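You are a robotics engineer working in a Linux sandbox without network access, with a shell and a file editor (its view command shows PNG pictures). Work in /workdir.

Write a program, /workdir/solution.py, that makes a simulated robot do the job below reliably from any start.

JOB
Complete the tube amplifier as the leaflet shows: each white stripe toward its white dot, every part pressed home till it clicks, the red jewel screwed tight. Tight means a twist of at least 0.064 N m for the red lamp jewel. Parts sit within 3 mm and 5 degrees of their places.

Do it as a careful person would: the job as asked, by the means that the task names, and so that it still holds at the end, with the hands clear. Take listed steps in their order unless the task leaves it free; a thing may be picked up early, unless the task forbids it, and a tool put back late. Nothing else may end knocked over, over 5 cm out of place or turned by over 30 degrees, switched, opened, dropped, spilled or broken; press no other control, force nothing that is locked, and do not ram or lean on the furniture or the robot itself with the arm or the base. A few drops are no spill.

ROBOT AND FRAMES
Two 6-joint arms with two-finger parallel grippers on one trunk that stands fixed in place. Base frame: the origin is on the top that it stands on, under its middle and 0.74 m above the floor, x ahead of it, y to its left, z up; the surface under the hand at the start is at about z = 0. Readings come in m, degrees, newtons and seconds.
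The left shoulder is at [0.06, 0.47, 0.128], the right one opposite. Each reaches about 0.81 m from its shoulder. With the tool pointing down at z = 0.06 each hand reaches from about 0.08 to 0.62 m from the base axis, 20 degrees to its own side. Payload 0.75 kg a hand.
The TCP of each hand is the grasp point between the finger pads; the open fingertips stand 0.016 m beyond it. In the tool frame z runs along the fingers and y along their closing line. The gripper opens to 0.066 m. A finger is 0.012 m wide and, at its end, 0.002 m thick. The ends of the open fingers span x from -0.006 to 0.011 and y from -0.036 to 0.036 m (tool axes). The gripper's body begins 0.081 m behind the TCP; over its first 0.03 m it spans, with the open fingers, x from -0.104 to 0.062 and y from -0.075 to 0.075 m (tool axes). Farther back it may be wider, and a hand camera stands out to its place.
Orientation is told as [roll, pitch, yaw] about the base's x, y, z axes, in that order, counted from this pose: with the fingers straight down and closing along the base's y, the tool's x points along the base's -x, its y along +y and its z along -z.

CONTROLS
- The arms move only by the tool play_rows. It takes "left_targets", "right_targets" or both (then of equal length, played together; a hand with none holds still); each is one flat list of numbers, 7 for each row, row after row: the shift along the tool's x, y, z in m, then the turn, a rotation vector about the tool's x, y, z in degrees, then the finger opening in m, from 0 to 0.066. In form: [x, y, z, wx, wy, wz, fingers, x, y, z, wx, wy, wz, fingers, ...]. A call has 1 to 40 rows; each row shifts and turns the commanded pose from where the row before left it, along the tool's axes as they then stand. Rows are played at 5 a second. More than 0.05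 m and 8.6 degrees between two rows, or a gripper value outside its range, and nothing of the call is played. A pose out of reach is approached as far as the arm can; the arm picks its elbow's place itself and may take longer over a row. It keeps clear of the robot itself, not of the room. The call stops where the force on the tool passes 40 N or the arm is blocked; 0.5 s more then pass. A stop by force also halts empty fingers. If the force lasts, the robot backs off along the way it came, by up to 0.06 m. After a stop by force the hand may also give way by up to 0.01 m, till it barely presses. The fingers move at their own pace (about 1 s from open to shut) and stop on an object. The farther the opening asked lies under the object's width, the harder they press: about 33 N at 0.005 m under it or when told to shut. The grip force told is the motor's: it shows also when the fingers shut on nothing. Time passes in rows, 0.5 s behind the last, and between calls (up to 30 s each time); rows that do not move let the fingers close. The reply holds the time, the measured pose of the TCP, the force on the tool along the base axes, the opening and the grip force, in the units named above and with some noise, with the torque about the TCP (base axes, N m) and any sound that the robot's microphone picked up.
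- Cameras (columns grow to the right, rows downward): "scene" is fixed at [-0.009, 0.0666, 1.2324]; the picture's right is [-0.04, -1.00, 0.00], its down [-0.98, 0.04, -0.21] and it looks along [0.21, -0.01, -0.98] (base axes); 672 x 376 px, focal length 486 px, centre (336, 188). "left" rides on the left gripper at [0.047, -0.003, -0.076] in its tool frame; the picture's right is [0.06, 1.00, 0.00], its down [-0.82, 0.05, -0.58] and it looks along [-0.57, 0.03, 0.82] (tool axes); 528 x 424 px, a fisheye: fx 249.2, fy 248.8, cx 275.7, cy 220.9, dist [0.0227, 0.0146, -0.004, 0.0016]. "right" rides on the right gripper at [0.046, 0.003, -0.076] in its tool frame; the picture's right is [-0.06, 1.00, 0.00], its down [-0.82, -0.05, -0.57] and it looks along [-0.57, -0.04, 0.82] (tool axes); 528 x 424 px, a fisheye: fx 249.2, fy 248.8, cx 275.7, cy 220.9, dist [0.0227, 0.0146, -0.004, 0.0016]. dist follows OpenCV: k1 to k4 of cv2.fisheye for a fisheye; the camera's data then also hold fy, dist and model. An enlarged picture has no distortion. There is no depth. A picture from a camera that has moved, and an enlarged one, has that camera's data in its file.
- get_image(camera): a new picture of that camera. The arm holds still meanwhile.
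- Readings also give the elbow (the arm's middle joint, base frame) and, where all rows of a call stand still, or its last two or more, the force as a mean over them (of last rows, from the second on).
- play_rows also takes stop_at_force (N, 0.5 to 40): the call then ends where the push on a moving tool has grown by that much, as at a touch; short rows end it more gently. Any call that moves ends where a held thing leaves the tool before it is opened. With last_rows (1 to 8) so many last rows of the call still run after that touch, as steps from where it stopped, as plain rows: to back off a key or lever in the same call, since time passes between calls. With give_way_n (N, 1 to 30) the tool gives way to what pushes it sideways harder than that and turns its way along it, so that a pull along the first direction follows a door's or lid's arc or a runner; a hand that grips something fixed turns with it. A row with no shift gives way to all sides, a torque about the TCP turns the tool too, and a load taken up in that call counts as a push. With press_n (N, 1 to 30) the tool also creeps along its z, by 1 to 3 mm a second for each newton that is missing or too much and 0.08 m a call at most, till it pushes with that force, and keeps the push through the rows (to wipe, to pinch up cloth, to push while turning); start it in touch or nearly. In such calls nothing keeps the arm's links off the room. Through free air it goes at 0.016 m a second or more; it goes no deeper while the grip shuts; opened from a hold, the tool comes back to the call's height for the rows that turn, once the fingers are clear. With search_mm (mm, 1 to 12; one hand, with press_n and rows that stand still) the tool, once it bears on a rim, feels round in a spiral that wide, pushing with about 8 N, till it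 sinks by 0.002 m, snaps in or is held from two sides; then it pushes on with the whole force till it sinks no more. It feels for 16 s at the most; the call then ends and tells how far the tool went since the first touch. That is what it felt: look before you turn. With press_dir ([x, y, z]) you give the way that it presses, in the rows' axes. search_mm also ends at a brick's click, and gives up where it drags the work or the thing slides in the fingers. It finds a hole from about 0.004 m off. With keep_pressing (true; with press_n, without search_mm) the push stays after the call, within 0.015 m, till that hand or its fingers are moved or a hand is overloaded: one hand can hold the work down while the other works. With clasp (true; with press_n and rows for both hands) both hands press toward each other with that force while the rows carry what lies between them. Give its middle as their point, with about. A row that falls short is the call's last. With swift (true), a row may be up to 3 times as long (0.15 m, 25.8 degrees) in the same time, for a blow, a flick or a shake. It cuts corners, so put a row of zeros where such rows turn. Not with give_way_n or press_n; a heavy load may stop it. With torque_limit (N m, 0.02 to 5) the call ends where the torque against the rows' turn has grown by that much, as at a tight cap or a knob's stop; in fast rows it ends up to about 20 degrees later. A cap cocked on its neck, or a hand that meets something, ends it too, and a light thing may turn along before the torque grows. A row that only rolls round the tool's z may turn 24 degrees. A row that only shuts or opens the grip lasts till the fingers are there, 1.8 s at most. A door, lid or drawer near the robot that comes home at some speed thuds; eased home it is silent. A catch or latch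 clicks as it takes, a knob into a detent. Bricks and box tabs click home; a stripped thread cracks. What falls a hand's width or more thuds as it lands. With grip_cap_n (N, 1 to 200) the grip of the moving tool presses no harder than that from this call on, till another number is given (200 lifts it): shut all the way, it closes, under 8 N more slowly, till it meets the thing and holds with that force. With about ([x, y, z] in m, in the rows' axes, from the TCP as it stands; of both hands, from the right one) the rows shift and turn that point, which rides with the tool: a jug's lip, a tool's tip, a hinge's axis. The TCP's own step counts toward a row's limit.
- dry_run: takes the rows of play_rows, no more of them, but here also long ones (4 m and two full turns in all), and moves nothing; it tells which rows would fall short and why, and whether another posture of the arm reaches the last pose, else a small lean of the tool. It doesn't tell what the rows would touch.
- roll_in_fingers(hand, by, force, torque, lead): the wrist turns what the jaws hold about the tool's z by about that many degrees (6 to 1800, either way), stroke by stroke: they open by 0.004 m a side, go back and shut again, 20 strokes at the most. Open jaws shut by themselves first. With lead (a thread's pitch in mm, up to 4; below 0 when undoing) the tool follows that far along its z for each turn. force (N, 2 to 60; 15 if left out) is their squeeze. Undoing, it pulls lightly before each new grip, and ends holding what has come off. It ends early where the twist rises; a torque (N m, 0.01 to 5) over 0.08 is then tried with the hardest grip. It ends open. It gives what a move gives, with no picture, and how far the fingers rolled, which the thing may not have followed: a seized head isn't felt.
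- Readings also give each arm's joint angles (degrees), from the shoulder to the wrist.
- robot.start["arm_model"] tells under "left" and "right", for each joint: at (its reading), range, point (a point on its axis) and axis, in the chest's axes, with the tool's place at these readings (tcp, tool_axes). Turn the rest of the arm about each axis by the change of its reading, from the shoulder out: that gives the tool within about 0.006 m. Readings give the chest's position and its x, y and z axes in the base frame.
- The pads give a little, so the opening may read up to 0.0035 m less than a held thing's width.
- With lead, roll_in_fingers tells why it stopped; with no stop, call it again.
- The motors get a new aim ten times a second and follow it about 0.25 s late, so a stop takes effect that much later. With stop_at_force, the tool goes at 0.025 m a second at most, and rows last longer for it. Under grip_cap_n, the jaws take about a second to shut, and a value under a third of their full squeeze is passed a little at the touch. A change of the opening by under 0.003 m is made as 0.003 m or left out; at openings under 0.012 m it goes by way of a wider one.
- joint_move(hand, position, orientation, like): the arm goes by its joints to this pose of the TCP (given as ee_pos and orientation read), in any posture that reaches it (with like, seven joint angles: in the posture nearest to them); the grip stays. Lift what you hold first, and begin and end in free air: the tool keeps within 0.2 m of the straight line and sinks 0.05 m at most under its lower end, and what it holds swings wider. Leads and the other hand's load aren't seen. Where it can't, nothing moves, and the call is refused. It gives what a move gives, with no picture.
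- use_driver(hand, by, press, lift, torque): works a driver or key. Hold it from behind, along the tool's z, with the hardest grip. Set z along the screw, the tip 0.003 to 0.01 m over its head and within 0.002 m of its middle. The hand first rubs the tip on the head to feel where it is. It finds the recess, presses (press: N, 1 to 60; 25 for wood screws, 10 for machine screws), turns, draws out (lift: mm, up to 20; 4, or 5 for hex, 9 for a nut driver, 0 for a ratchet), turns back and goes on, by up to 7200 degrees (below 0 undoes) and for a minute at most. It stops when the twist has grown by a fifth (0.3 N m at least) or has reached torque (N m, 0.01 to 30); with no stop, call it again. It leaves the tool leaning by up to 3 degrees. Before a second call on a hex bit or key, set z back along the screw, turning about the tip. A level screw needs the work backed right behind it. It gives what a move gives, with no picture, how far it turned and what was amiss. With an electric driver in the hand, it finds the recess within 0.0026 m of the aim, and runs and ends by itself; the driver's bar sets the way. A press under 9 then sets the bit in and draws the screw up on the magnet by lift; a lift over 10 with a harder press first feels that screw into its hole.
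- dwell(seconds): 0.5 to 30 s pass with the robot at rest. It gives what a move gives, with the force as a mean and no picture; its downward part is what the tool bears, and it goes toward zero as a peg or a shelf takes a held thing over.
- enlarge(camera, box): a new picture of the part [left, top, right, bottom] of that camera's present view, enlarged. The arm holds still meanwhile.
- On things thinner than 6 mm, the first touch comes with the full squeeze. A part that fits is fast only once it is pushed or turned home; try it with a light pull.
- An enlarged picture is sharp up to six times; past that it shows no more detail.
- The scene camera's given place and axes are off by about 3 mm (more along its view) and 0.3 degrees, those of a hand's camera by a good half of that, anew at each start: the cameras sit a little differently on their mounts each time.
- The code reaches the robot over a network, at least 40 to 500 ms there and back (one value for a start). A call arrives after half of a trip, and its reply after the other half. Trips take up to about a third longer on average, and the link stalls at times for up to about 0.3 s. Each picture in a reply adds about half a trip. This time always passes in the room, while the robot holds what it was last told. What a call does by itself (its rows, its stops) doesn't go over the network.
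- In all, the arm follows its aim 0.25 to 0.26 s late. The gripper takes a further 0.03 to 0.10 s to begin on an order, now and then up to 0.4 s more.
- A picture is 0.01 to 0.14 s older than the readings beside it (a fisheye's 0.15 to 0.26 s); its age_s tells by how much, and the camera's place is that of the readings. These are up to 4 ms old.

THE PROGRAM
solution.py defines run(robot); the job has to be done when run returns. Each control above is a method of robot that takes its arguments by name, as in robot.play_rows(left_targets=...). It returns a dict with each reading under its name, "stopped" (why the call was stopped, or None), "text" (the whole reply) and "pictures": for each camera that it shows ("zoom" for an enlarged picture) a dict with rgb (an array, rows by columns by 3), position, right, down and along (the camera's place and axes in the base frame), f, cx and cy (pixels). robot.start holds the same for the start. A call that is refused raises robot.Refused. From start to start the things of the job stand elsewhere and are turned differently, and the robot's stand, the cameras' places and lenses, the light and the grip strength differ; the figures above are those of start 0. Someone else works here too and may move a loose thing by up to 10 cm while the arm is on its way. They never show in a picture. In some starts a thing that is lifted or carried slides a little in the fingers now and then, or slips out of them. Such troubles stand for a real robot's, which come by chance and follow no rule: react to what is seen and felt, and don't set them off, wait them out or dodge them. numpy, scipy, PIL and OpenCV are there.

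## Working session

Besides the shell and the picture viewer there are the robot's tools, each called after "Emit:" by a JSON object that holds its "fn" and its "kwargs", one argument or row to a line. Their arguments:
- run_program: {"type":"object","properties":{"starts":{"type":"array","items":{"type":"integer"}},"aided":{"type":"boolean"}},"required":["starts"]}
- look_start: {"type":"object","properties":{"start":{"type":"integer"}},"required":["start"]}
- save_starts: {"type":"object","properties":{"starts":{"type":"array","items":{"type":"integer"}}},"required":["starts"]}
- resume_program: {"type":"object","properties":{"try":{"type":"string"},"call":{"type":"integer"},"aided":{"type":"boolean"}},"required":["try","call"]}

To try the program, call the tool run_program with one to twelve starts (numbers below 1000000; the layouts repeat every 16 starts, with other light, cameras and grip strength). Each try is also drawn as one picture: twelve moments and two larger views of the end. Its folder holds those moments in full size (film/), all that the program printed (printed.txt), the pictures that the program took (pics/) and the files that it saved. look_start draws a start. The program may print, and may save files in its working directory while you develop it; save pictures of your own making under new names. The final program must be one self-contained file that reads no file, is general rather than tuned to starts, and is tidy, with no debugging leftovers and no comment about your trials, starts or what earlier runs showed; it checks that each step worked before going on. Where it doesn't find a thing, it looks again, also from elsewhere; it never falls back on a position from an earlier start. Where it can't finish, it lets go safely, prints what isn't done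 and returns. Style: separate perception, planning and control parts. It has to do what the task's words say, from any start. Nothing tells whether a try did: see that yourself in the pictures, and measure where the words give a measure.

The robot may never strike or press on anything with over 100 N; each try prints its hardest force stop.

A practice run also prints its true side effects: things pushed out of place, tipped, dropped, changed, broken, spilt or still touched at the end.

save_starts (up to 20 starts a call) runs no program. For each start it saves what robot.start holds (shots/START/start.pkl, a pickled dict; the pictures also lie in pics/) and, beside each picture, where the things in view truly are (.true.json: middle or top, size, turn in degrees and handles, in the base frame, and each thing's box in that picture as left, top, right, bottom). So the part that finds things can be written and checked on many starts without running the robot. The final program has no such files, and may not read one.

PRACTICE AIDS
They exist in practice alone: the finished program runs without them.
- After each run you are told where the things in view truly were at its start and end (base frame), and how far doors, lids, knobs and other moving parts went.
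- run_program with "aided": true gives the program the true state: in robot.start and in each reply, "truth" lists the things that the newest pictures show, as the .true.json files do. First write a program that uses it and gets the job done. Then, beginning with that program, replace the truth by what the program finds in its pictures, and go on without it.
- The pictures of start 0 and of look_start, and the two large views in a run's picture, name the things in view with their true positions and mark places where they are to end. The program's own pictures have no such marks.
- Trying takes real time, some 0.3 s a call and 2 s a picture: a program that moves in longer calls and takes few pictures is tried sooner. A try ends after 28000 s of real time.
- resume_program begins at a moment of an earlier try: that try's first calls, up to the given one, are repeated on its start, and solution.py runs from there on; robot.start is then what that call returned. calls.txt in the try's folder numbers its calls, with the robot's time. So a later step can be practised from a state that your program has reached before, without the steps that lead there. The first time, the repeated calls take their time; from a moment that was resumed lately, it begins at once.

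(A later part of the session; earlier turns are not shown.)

View /workdir/runs/016_start4/ov/0071.jpg

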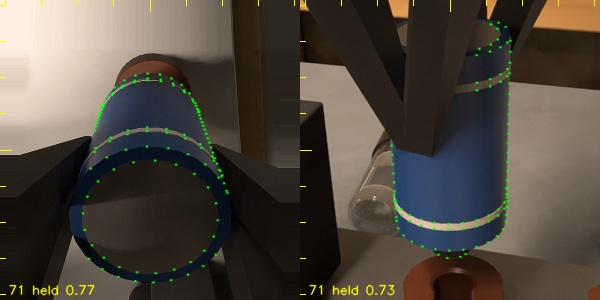

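```bash
cd /workdir; grep -v "^    #" runs/016_start11/log.txt | cut -c1-250; grep -A22 "^LOWER" runs/016_start11/log.txt | grep -v measure | cut -c1-200 | head -90
```

```text
FILL@4 t5 7 small tube
TAKE@4 t5 
  confirm@8 small tube r=True score [0.6] moved [0.4 0.9 -0.4] turn [0.4 -0.9 0.0] at [-146.9 -295.7 22.6] axis [-50.9 -23.4] roll 113.1 known 1 stripes ['39:0.25'] cpu 0.1
CLOSE_ON@8 t11 right tilt 105 at [-161.9 -300.6 25.1] q[ 71.   2. 132. -19.  59.  56.]
REGRASP_FOR@15 t20 
HAND_OVER@15 t20 cost 3.0
  measure_held@22 small tube r=None score [0.56 0.26] moved [0.4 1.0 -1.8] turn [-0.3 0.2 0.1] grip [11.1 0.0 10.4] axis [55.2 0.0] known 1 stripes ['70:0.24', '48:0.00'] cpu 0.2
CLOSE_ON@22 t34 left tilt 0 at [-160.8 -32.2 123.5] q[ 56.  19. 111.  86.  57. -35.]
  measure_held@32 small tube r=None score [0.2  0.51] moved [-0.3 0.3 -0.0] turn [-0.1 -0.0 0.1] grip [2.6 0.2 16.4] axis [0.3 -0.0] known 1 stripes ['-16:0.14', '42:0.28'] cpu 0.2
LINE_UP@32 t45 
  measure_held@39 small tube r=None score [0.13 0.6 ] moved [1.3 -0.3 -0.1] turn [0.7 -1.2 -20.9] grip [1.5 -0.3 16.7] axis [1.5 -0.2] known 1 stripes ['1:0.18', '0:0.33'] cpu 0.6
  measure_held@44 small tube r=None score [0.2  0.29] moved [-1.0 -0.9 0.0] turn [-0.8 0.8 1.2] grip [2.7 -0.1 16.8] axis [0.4 0.2] known 1 stripes ['0:0.22', '-0:0.54'] cpu 0.5
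LOWER@44 t60 home [-66.6 150.4 102.8] tilt 0.4 q[ 53.   5. 105.  -0.  71.  82.]
PRESS@52 t69 
  measure_at_rest@61 small tube r=0.544283966539621 score [0.17 0.52] moved [1.6 0.1 -1.1] turn [-3.6 7.3 0.9] at [-70.6 147.4 58.2] axis [7.0 3.9] roll 0.8 known 1 stripes ['-1:0.20', '0:0.53'] cpu 0.2
FILL@61 t77 10 tube shield
TAKE@61 t77 
  confirm@66 tube shield r=True score [0.59] moved [0.1 1.0 0.1] turn [-0.0 -0.0 -0.0] at [-47.1 -313.7 9.1] axis [-0.0 0.0] roll -180.0 known 0 stripes [] cpu 0.1
CLOSE_ON@66 t92 right tilt 0 at [-48.7 -316.3 62.1] q[ 42.  -1. 125.  -8.  55. 160.]
REGRASP_FOR@74 t102 
PUT_DOWN@74 t102 
TAKE@78 t111 
  confirm@83 tube shield r=True score [0.65] moved [-0.8 -0.1 0.2] turn [-0.4 0.0 -0.0] at [-208.5 -77.4 -0.0] axis [-0.0 0.1] roll -94.2 known 0 stripes [] cpu 0.1
CLOSE_ON@83 t119 left tilt 0 at [-207.8 -74.4 52.9] q[ 82.  38.  66.  -2.  76. 157.]
LINE_UP@91 t129 
  measure_held@100 tube shield r=None score [0.51 0.7 ] moved [1.2 0.0 -0.2] turn [0.1 -0.5 0.0] grip [1.0 -0.5 22.1] axis [0.8 0.2] known 0 stripes [] cpu 0.1
LOWER@100 t144 home [-68.2 150.1 110.6] tilt 0.8 q[53.  2. 97. -2. 81. 88.]
!! lower@110 Failed: the tube shield did not go into its seat
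REGRASP_FOR@110 t159 
LINE_UP@110 t159 
  measure_held@116 tube shield r=None score [0.51 0.69] moved [0.3 -0.1 0.8] turn [0.5 -1.4 -0.0] grip [0.7 -0.3 21.5] axis [2.2 0.3] known 0 stripes [] cpu 0.2
LOWER@116 t164 home [-67.7 149.9 109.9] tilt 2.3 q[53.  2. 96. -2. 82. 80.]
!! lower@122 Failed: the tube shield did not go into its seat
LOWER@44 t60 home [-66.6 150.4 102.8] tilt 0.4 q[ 53.   5. 105.  -0.  71.  82.]
    #45 t62.0 l play2 p[-65.8 151.5 112.7] F[0.4, -1.4, 2.1] T[-0.01, 0.06, 0.04] gap 19.1/33 
    #46 t62.9 l play1 p[-66.1 150.8 110.4] F[-0.1, 0.7, 1.4] T[0.06, 0.0, -0.03] gap 19.1/33 
    #47 t63.8 l play1 p[-66.2 150.6 110.5] F[3.7, -3.3, -0.9] T[-0.02, -0.01, 0.02] gap 19.1/33 
    #48 t64.7 l play1 p[-66.3 150.6 110.6] F[1.7, -2.4, -0.9] T[-0.04, -0.06, 0.03] gap 19.1/33 
    #49 t65.5 l play1 p[-66.3 150.7 110.7] F[2.2, -2.8, -0.5] T[-0.02, -0.01, 0.04] gap 19.1/33 
    #50 t66.4 l play1 p[-66.8 149.7 112.5] F[2.9, -3.1, -0.3] T[0.06, 0.04, 0.06] gap 19.1/33 
    #51 t67.3 l play1 p[-67.4 151.8 111.2] F[-3.5, 3.4, -1.0] T[-0.04, -0.01, 0.01] gap 19.1/33 
    #52 t68.8 l play4 p[-66.3 150.0 105.0] F[1.0, 0.4, 12.3] T[0.11, 0.16, -0.05] gap 19.1/34 
PRESS@52 t69 
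    #53 t69.8 l play2 p[-66.2 150.2 105.0] F[0.1, -0.1, 12.8] T[-0.04, 0.03, 0.01] gap 19.1/33 
    #54 t70.9 l play2 p[-66.2 150.3 104.9] F[1.8, -0.7, 14.0] T[-0.05, 0.09, -0.02] gap 19.1/32 
    #55 t72.0 l play2 p[-66.4 150.7 104.1] F[1.1, -0.4, 17.4] T[0.04, 0.22, 0.01] gap 19.1/33 heard: snap
    #56 t72.8 l play1 p[-66.4 150.7 104.1] F[1.0, -0.4, 1.5] T[0.04, -0.01, 0.03] gap 19.1/33 
    #57 t73.9 l play1 p[-66.6 150.7 104.2] F[-0.7, 0.3, 0.1] T[-0.02, -0.06, 0.01] gap 31.1/0 
    #58 t75.8 l play6 p[-67.6 152.1 149.4] F[-0.4, 0.4, -2.4] T[-0.02, -0.01, 0.03] gap 31.1/0 
    #59 t76.9 l dwel p[-67.2 151.8 150.5] F[0.3, -0.1, -2.9] T[-0.05, 0.02, 0.02] gap 31.1/0 
FILL@61 t77 10 tube shield
TAKE@61 t77 
    #62 t79.2 r play1 p[-165.0 4.1 136.1] F[-0.2, 0.0, 2.0] T[-0.06, 0.01, 0.03] gap 43.0/0 
    #63 t87.9 r play40 p[-6.0 -305.9 120.0] F[1.2, 4.1, -1.6] T[0.0, -0.08, 0.08] gap 43.0/0 
    #64 t91.0 r play12 p[-50.3 -319.0 122.1] F[1.5, 2.4, 0.3] T[-0.02, -0.03, 0.06] gap 43.0/0 
--
LOWER@100 t144 home [-68.2 150.1 110.6] tilt 0.8 q[53.  2. 97. -2. 81. 88.]
    #101 t146.1 l play2 p[-68.1 148.2 170.8] F[-1.0, -0.1, 1.0] T[-0.05, -0.02, -0.05] gap 24.8/33 
    #102 t147.0 l play1 p[-66.6 149.7 170.1] F[2.1, -4.0, 1.6] T[-0.02, 0.03, 0.07] gap 24.8/33 
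    #103 t147.8 l play1 p[-69.0 150.7 169.9] F[1.7, -3.0, -0.9] T[0.02, -0.03, 0.01] gap 24.8/33 
    #104 t148.7 l play1 p[-67.7 149.8 168.5] F[-0.4, 2.3, -0.2] T[0.03, 0.05, -0.03] gap 24.8/33 
    #105 t149.6 l play1 p[-68.1 151.2 169.7] F[1.3, -0.9, -1.3] T[-0.04, -0.02, -0.04] gap 24.8/34 
    #106 t150.4 l play1 p[-68.7 148.9 170.3] F[-0.1, -0.1, -1.0] T[0.07, 0.01, 0.03] gap 24.8/33 
    #107 t151.3 l play1 p[-67.7 151.1 169.6] F[0.8, -0.4, 1.6] T[-0.04, 0.0, -0.04] gap 24.8/33 
    #108 t154.2 l play11 p[-68.2 149.3 116.8] F[-2.4, 3.2, 17.0] T[0.33, 0.13, 0.06] gap 24.8/33 
    #109 t155.3 l play2 p[-68.2 149.3 116.8] F[-0.9, 1.3, 6.2] T[-0.21, -0.04, -0.04] gap 24.8/33 
    #110 t158.6 l play13 p[-69.1 150.3 180.6] F[1.2, -0.7, -3.0] T[0.01, -0.06, 0.01] gap 24.8/33 
!! lower@110 Failed: the tube shield did not go into its seat
REGRASP_FOR@110 t159 
LINE_UP@110 t159 
    #111 t159.7 l play2 p[-67.3 150.2 179.3] F[-1.8, 1.9, -0.8] T[0.03, 0.05, 0.03] gap 24.8/33 
    #112 t161.7 r play6 p[-125.9 51.8 164.1] F[0.0, 1.1, 1.8] T[-0.02, 0.13, 0.01] gap 66.1/0 
    #113 t162.8 l dwel p[-67.0 150.0 179.6] F[-1.8, 3.3, -1.2] T[0.05, 0.05, 0.04] gap 24.8/33 
    #115 t164.2 r dwel p[-125.7 51.4 163.5] F[0.0, -1.0, 0.6] T[-0.03, 0.07, -0.02] gap 66.1/0 
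LOWER@116 t164 home [-67.7 149.9 109.9] tilt 2.3 q[53.  2. 96. -2. 82. 80.]
    #117 t165.7 l play2 p[-67.2 147.9 170.8] F[-0.1, -1.7, 1.0] T[0.08, 0.0, 0.05] gap 24.8/33 
    #118 t166.6 l play1 p[-68.4 150.1 169.1] F[2.4, -3.5, 1.0] T[-0.01, 0.03, -0.03] gap 24.8/34 
    #119 t167.5 l play1 p[-67.5 149.9 168.7] F[-2.9, 3.1, -1.0] T[0.0, 0.05, 0.0] gap 24.8/33 
    #120 t170.1 l play10 p[-67.5 149.0 116.8] F[-0.3, 2.4, 16.4] T[0.39, 0.16, -0.02] gap 24.8/33 
    #121 t171.2 l play2 p[-67.6 149.1 116.8] F[-0.6, 1.3, 3.1] T[-0.04, -0.09, 0.0] gap 24.8/33 
    #122 t174.6 l play13 p[-69.2 150.4 179.5] F[-0.4, 0.1, -2.4] T[-0.04, -0.03, -0.02] gap 24.8/33 
!! lower@122 Failed: the tube shield did not go into its seat
    #123 t177.1 l play9 p[-47.1 439.6 323.6] F[-0.4, 0.9, -2.3] T[-0.01, -0.03, 0.01] gap 24.8/33 
    #124 t185.3 r play38 p[-48.1 -492.4 326.3] F[0.1, -0.5, -3.3] T[-0.01, -0.04, 0.07] gap 66.1/0 
```

```bash
cd /workdir; python3 -c "
import json
t=json.load(open('shots/0/pics/000_scene.true.json')) if True else 0
print(type(t))
for x in (t if isinstance(t,list) else t.get('things',t)): print(x)
" 2>&1 | cut -c1-330 | head -24; ls shots/0/pics pics | head -100
```

```text
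<class 'dict'>
{'name': 'amplifier chassis', 'centre': [0.347, 0.13, 0.069], 'size': [0.36, 0.21, 0.12], 'yaw': -90.0, 'tilt': 0, 'foot_top_z': [0.009, 0.129], 'box': [234, 101, 379, 195]}
{'name': 'small tube', 'centre': [0.173, 0.185, 0.01], 'size': [0.021, 0.021, 0.057], 'yaw': 176.0, 'tilt': 90, 'foot_top_z': [-0.004, 0.024], 'box': [275, 216, 298, 224]}
{'name': 'small tube', 'centre': [0.423, -0.124, 0.019], 'size': [0.021, 0.021, 0.057], 'yaw': 173.0, 'tilt': 90, 'foot_top_z': [0.006, 0.032]}
{'name': 'small tube', 'centre': [0.39, -0.264, 0.019], 'size': [0.021, 0.021, 0.057], 'yaw': -166.0, 'tilt': 90, 'foot_top_z': [0.007, 0.032], 'box': [451, 125, 467, 133]}
{'name': 'blue capacitor', 'centre': [0.167, 0.306, 0.016], 'size': [0.032, 0.032, 0.067], 'yaw': 72.0, 'tilt': 90, 'foot_top_z': [0.0, 0.032], 'box': [225, 216, 253, 234]}
{'name': 'blue capacitor', 'centre': [0.213, 0.445, 0.025], 'size': [0.032, 0.032, 0.067], 'yaw': -9.0, 'tilt': 90, 'foot_top_z': [0.006, 0.043], 'box': [169, 200, 198, 215]}
{'name': 'brown rectifier tube', 'centre': [0.196, 0.585, 0.017], 'size': [0.035, 0.035, 0.107], 'yaw': 96.0, 'tilt': 90, 'foot_top_z': [-0.007, 0.041]}
{'name': 'black power tube', 'centre': [0.335, 0.375, 0.058], 'size': [0.032, 0.032, 0.093], 'yaw': -113.0, 'tilt': 0, 'foot_top_z': [0.011, 0.104]}
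{'name': 'black power tube', 'centre': [0.398, 0.461, 0.024], 'size': [0.032, 0.032, 0.093], 'yaw': -62.0, 'tilt': 92, 'foot_top_z': [0.004, 0.045], 'box': [166, 123, 188, 147]}
{'name': 'black power tube', 'centre': [0.375, 0.527, 0.025], 'size': [0.032, 0.032, 0.093], 'yaw': 114.0, 'tilt': 92, 'foot_top_z': [0.006, 0.043], 'box': [134, 140, 171, 154]}
{'name': 'black power tube', 'centre': [0.287, 0.508, 0.024], 'size': [0.032, 0.032, 0.093], 'yaw': -22.0, 'tilt': 92, 'foot_top_z': [0.004, 0.045], 'box': [141, 172, 156, 184]}
{'name': 'tube shield', 'centre': [0.171, -0.059, 0.013], 'size': [0.027, 0.026, 0.062], 'yaw': -14.0, 'tilt': 90, 'foot_top_z': [0.0, 0.026], 'box': [370, 210, 396, 225]}
{'name': 'tube shield', 'centre': [0.3, -0.185, 0.04], 'size': [0.027, 0.026, 0.062], 'yaw': -78.0, 'tilt': 0, 'foot_top_z': [0.009, 0.071], 'box': [423, 160, 437, 171]}
{'name': 'tube shield', 'centre': [0.251, -0.204, 0.022], 'size': [0.027, 0.026, 0.062], 'yaw': -39.0, 'tilt': 90, 'foot_top_z': [0.009, 0.035], 'box': [425, 173, 451, 195]}
{'name': 'pointer knob', 'centre': [0.163, -0.112, 0.01], 'size': [0.026, 0.026, 0.019], 'yaw': 112.0, 'tilt': 0, 'foot_top_z': [0.0, 0.019], 'box': [398, 214, 409, 225]}
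{'name': 'pointer knob', 'centre': [0.094, -0.193, 0.01], 'size': [0.026, 0.026, 0.019], 'yaw': 91.0, 'tilt': 0, 'foot_top_z': [0.0, 0.019], 'box': [431, 240, 443, 251]}
pics:
a.png
b.png
c.png
scenes0.png
scenes1.png

shots/0/pics:
000_left.json
000_left.png
000_left.true.json
000_right.json
000_right.png
000_right.true.json
000_scene.json
000_scene.png
000_scene.true.json
```

View /workdir/start0/pics/000_scene.png

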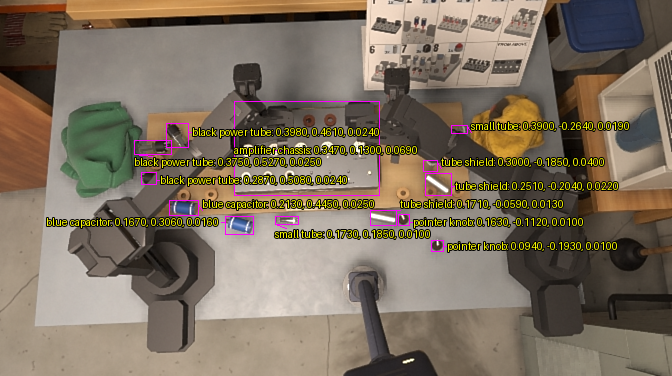

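```bash
cd /workdir; cut -c1-250 runs/016_start12/log.txt | head -70
```

```text
    #1 t0.8 l join p[-88.2 107.4 298.8] F[-0.9, 0.6, -2.2] T[-0.01, 0.01, -0.01] gap 65.9/0 
    #2 t3.5 l play10 p[-46.7 437.3 323.7] F[3.0, -0.1, 2.0] T[0.02, -0.04, 0.08] gap 65.9/0 
    #3 t4.3 r join p[-20.6 -163.8 251.6] F[-1.8, -1.2, -2.1] T[0.1, -0.03, -0.02] gap 65.9/0 
    #4 t7.0 r play10 p[-44.7 -491.7 324.6] F[2.0, 0.1, 2.9] T[-0.03, -0.07, -0.08] gap 65.9/0 
FILL@4 t7 13 pointer knob
TAKE@4 t7 
    #5 t8.5 r play1 p[-46.3 -492.2 324.5] F[1.9, 0.1, 2.4] T[0.03, 0.03, -0.04] gap 42.1/0 
    #6 t12.0 r play14 p[-252.7 -360.2 80.0] F[0.7, 2.5, 0.1] T[-0.05, 0.01, -0.07] gap 42.1/0 
    #7 t13.2 r dwel p[-253.0 -360.3 79.9] F[1.3, 2.1, 0.6] T[0.06, -0.04, -0.01] gap 42.1/0 
  confirm@8 pointer knob r=True score [0.56] moved [0.4 0.4 -1.4] turn [-0.3 -0.3 2.4] at [-254.3 -364.1 -1.4] axis [-0.3 0.3] roll -175.3 known 1 stripes ['-0:0.57'] cpu 0.1
CLOSE_ON@8 t13 right tilt 0 at [-255.7 -361.2 17.6] q[ 81. -25. 159.  -4.  45. -33.]
    #9 t14.8 r play3 p[-254.4 -361.3 58.5] F[0.7, 1.0, 2.8] T[-0.12, 0.05, -0.09] gap 41.7/0 right hand out of reach, approached as far as the arm can: row 3 (row 3: the arm would meet the robot's body; short by 0.007 m and 1.0 degrees)
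    #10 t15.7 r play1 p[-254.4 -360.9 57.9] F[1.3, 1.6, 3.9] T[-0.15, 0.12, -0.09] gap 41.7/0 
    #11 t16.5 r play1 p[-254.5 -360.9 57.8] F[1.3, 0.1, 3.4] T[-0.18, 0.15, -0.08] gap 41.7/0 
    #12 t17.4 r play5 p[-254.5 -361.0 57.7] F[1.1, 1.9, 4.4] T[-0.19, 0.14, -0.11] gap 41.7/0 right hand out of reach, approached as far as the arm can: row 1 (row 1: the arm would meet the robot's body; short by 0.003 m and 1.0 degrees)
    #13 t18.6 r play3 p[-253.8 -359.6 115.5] F[1.6, -1.1, -1.8] T[0.07, 0.0, 0.01] gap 42.1/0 
!! close_on@13 Lost: the fingers did not get round the pointer knob
SURVEY@13 t19 (array([[-0.345 , -0.504 ],
       [-0.1143, -0.224 ]]),)
    #14 t22.3 r play15 p[-40.3 -495.7 359.5] F[-2.5, -0.7, -2.7] T[0.0, -0.01, 0.06] gap 42.1/0 
    #15 t23.2 r join p[-38.4 -494.7 358.0] F[1.9, -0.7, 2.6] T[0.0, 0.06, 0.02] gap 42.1/0 
    #16 t24.1 r play1 p[-45.9 -492.1 324.3] F[2.8, -0.2, 2.9] T[0.03, 0.02, 0.03] gap 42.1/0 
    #17 t30.5 l play29 p[-95.3 -50.3 262.9] F[-2.3, 6.2, -2.1] T[0.08, 0.01, 0.02] gap 65.9/0 
    #18 t31.7 l dwel p[-95.1 -50.8 263.2] F[-2.7, 5.6, -2.5] T[0.04, 0.02, 0.04] gap 65.9/0 
    #21 t38.6 l play29 p[-48.5 439.1 324.9] F[2.8, 0.4, 2.8] T[-0.04, -0.04, -0.03] gap 65.9/0 
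    #22 t39.6 r play2 p[-55.7 -501.7 273.5] F[3.0, 0.6, 2.4] T[0.06, -0.01, 0.07] gap 42.1/0 
    #23 t40.8 r dwel p[-56.3 -502.3 272.3] F[2.9, 0.3, 3.1] T[0.03, 0.06, 0.06] gap 42.1/0 
    #26 t43.1 r play6 p[-128.2 -332.5 269.9] F[0.7, 0.7, 1.7] T[-0.03, 0.07, -0.09] gap 42.1/0 
    #27 t44.3 r dwel p[-128.4 -332.4 269.8] F[0.8, 0.1, 0.8] T[-0.02, 0.05, -0.01] gap 42.1/0 
    #30 t46.6 r play6 p[-299.0 -277.4 276.4] F[-0.1, 2.6, 1.0] T[0.04, -0.01, 0.03] gap 42.1/0 
    #31 t47.7 r dwel p[-299.1 -277.8 276.4] F[0.8, 2.0, 0.4] T[0.07, -0.05, 0.03] gap 42.1/0 
    #34 t50.2 r play7 p[-76.6 -207.3 267.5] F[-1.7, -3.2, -2.6] T[-0.05, 0.04, 0.02] gap 42.1/0 
    #35 t51.4 r dwel p[-76.3 -206.7 267.9] F[-2.6, -2.6, -2.3] T[-0.02, 0.01, 0.02] gap 42.1/0 
    #38 t54.3 r play9 p[-46.0 -492.7 323.7] F[2.9, 0.0, 2.6] T[-0.03, -0.09, -0.07] gap 42.1/0 
TAKE@38 t54 
    #39 t57.9 r play9 p[-84.2 -260.1 86.7] F[0.7, 0.6, 0.8] T[-0.06, 0.05, 0.02] gap 42.1/0 
    #40 t59.0 r dwel p[-83.8 -260.2 86.0] F[-0.3, 0.1, 1.7] T[-0.04, 0.03, 0.03] gap 42.1/0 
  confirm@41 pointer knob r=True score [0.54] moved [0.6 -0.0 -2.7] turn [-0.5 -0.5 1.1] at [-85.3 -258.2 6.3] axis [-0.5 0.5] roll 2.5 known 1 stripes ['-0:1.10'] cpu 0.1
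CLOSE_ON@41 t59 right tilt 0 at [-83.1 -259.8 25.3] q[ 52.   5. 126.  -4.  48.  90.]
    #42 t60.8 r play3 p[-83.6 -260.2 60.1] F[0.3, 0.5, 2.3] T[-0.02, 0.04, 0.0] gap 42.1/0 
    #43 t62.4 r play4 p[-82.8 -260.6 26.7] F[0.1, -0.1, 0.9] T[0.01, -0.01, 0.04] gap 42.1/0 
    #44 t63.3 r play1 p[-82.3 -259.5 25.5] F[-2.2, -4.5, 7.5] T[-0.26, 0.3, -0.02] gap 42.5/2 
    #45 t64.5 r play1 p[-82.4 -258.5 25.1] F[-3.2, -4.7, 6.0] T[-0.1, 0.09, -0.01] gap 25.0/33 
    #46 t65.8 r play3 p[-82.8 -258.8 45.5] F[-0.7, -0.8, -2.8] T[0.06, -0.01, -0.03] gap 25.0/33 
    #47 t67.2 r play4 p[-83.0 -259.4 85.8] F[-0.1, -0.2, -2.3] T[0.07, -0.01, -0.01] gap 25.0/33 
REGRASP_FOR@47 t67 
LINE_UP@47 t67 
    #48 t69.5 r play8 p[-68.1 -15.6 101.7] F[-2.7, -7.1, -1.7] T[0.02, -0.07, 0.08] gap 25.0/33 
    #49 t70.4 r play1 p[-65.1 -15.5 101.0] F[-1.8, -4.3, -0.5] T[0.07, 0.03, -0.02] gap 25.0/33 
    #50 t71.3 r play1 p[-64.4 -15.7 103.0] F[-3.4, -6.2, -1.8] T[0.04, -0.06, -0.09] gap 25.0/33 
    #51 t79.9 l play39 p[-223.9 75.4 147.4] F[-0.2, -0.5, 1.2] T[-0.05, 0.01, 0.11] gap 65.9/0 
    #52 t81.0 r dwel p[-63.4 -15.1 103.2] F[-1.6, -3.3, -1.1] T[0.0, -0.03, -0.04] gap 25.0/33 
    #54 t82.4 l dwel p[-224.2 75.5 146.7] F[0.2, 0.1, 1.5] T[-0.03, 0.07, 0.03] gap 65.9/0 
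  measure_held@55 pointer knob r=EXC score [0.13 0.06] moved [0.0 -0.0 0.0] turn [0.0 -0.0 -0.0] grip [2.7 0.0 9.2] axis [0.2 0.0] known 1 stripes ['-0:1.14', '6:0.09'] cpu 0.6
!! line_up@55 Failed: the pointer knob does not show clearly in the fingers
    #56 t91.7 l play39 p[-47.5 440.6 324.5] F[-0.6, -0.8, -3.6] T[0.02, -0.04, -0.03] gap 65.9/0 
    #57 t95.7 r play17 p[-42.9 -491.6 327.0] F[2.4, 0.8, 2.8] T[-0.01, -0.06, -0.06] gap 25.0/33 
```

```bash
cd /workdir; grep -v "^    #" runs/016_start2/log.txt | cut -c1-250; ls runs/016_start2/ov runs/016_start12/ov; ls runs/001* runs/002* | head -30
```

```text
FILL@4 t7 3 black power tube
TAKE@4 t7 
  confirm@8 black power tube r=True score [0.55] moved [2.5 0.7 0.2] turn [-0.3 0.6 -0.0] at [-9.7 246.1 12.1] axis [0.8 0.5] roll 180.0 known 0 stripes ['-163:0.00'] cpu 0.1
CLOSE_ON@8 t12 left tilt 0 at [-5.8 247.9 91.0] q[ 35.   4. 112.  -2.  66.  50.]
REGRASP_FOR@14 t21 
LINE_UP@14 t21 
  measure_held@21 black power tube r=None score [0.54 0.38] moved [-0.6 -0.0 -7.0] turn [2.5 -5.9 0.0] grip [3.8 0.0 39.7] axis [6.1 -0.4] known 0 stripes ['0:0.00', '-30:0.18'] cpu 0.8
  measure_held@26 black power tube r=None score [0.37 0.25] moved [-0.0 0.0 6.3] turn [-1.0 0.8 71.3] grip [4.5 -0.1 33.4] axis [5.0 -0.5] known 1 stripes ['0:0.00', '-0:0.33'] cpu 0.7
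  measure_held@32 black power tube r=None score [0.4  0.27] moved [-1.2 -0.8 -8.4] turn [4.0 -9.8 0.1] grip [5.2 -0.3 42.4] axis [15.4 -0.4] known 0 stripes ['0:0.00', '5:0.16'] cpu 0.6
  measure_held@36 black power tube r=None score [0.49 0.42] moved [0.7 -1.1 8.1] turn [13.0 -7.0 -0.2] grip [6.9 0.7 34.0] axis [0.9 -0.1] known 0 stripes ['-124:0.00', '-45:0.04'] cpu 0.7
  measure_held@40 black power tube r=None score [0.63 0.23] moved [0.2 0.5 -0.6] turn [-0.1 -0.4 -0.0] grip [7.5 0.5 34.0] axis [0.4 -0.2] known 0 stripes ['0:0.00', '-42:0.07'] cpu 0.2
  measure_held@46 black power tube r=None score [0.09 0.22] moved [-4.2 -14.3 -0.7] turn [-20.6 5.4 0.2] grip [-7.4 -0.2 35.0] axis [21.0 -0.1] known 0 stripes ['0:0.00', '-25:0.04'] cpu 0.6
  measure_held@51 black power tube r=None score [0.33 0.32] moved [4.4 14.7 -4.7] turn [16.1 -3.5 0.1] grip [5.1 0.3 45.0] axis [5.0 0.5] known 0 stripes ['0:0.00', '10:0.11'] cpu 0.7
  measure_held@57 black power tube r=None score [0.56 0.21] moved [0.3 -2.0 0.1] turn [-2.5 -2.6 -0.1] grip [3.5 -0.2 44.7] axis [8.6 -0.1] known 0 stripes ['0:0.00', '-0:0.16'] cpu 0.7
!! line_up@57 Failed: the stripe of the black power tube was not found
REGRASP_FOR@57 t83 
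LINE_UP@57 t83 
  measure_held@65 black power tube r=None score [0.17 0.34] moved [-0.6 0.4 11.6] turn [-3.6 -0.1 -0.1] grip [4.5 0.2 33.3] axis [5.1 -0.6] known 0 stripes ['0:0.00', '82:0.22'] cpu 0.6
  measure_held@69 black power tube r=None score [0.63 0.6 ] moved [2.2 -1.0 -1.4] turn [-0.9 -4.3 -0.2] grip [6.9 0.4 34.6] axis [0.9 0.0] known 0 stripes ['171:0.00', '-43:0.04'] cpu 0.9
  measure_held@73 black power tube r=EXC score [0.15 0.45] moved [-0.2 -0.3 -0.0] turn [0.0 -0.0 -0.0] grip [6.9 0.0 34.6] axis [0.9 0.0] known 0 stripes ['-41:0.00', '99:0.07'] cpu 0.7
!! line_up@73 Failed: the black power tube does not show clearly in the fingers
runs/016_start12/ov:
0008.jpg
0008.pkl
0041.jpg
0041.pkl
0055.jpg
0055.pkl

runs/016_start2/ov:
0008.jpg
0008.pkl
0021.jpg
0021.pkl
0026.jpg
0026.pkl
0032.jpg
0032.pkl
0036.jpg
0036.pkl
0040.jpg
0040.pkl
0046.jpg
0046.pkl
0051.jpg
0051.pkl
0057.jpg
0057.pkl
0065.jpg
0065.pkl
0069.jpg
0069.pkl
0073.jpg
0073.pkl
runs/002_start1:
picsls: cannot access 'runs/001*': No such file or directory
```

```bash
cd /workdir; python3 -c "
import cv2,glob,numpy as np
f=sorted(glob.glob('runs/016_start2/ov/*.jpg'))[1:]+['runs/016_start12/ov/0055.jpg']
im=[cv2.imread(x) for x in f]
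im=[np.pad(i,((0,0),(0,600-i.shape[1]),(0,0))) for i in im]
rows=[np.hstack(im[i:i+3]) for i in range(0,12,3)]
cv2.imwrite('pics/a.png',np.vstack(rows))"
```

```text
(no output)
```

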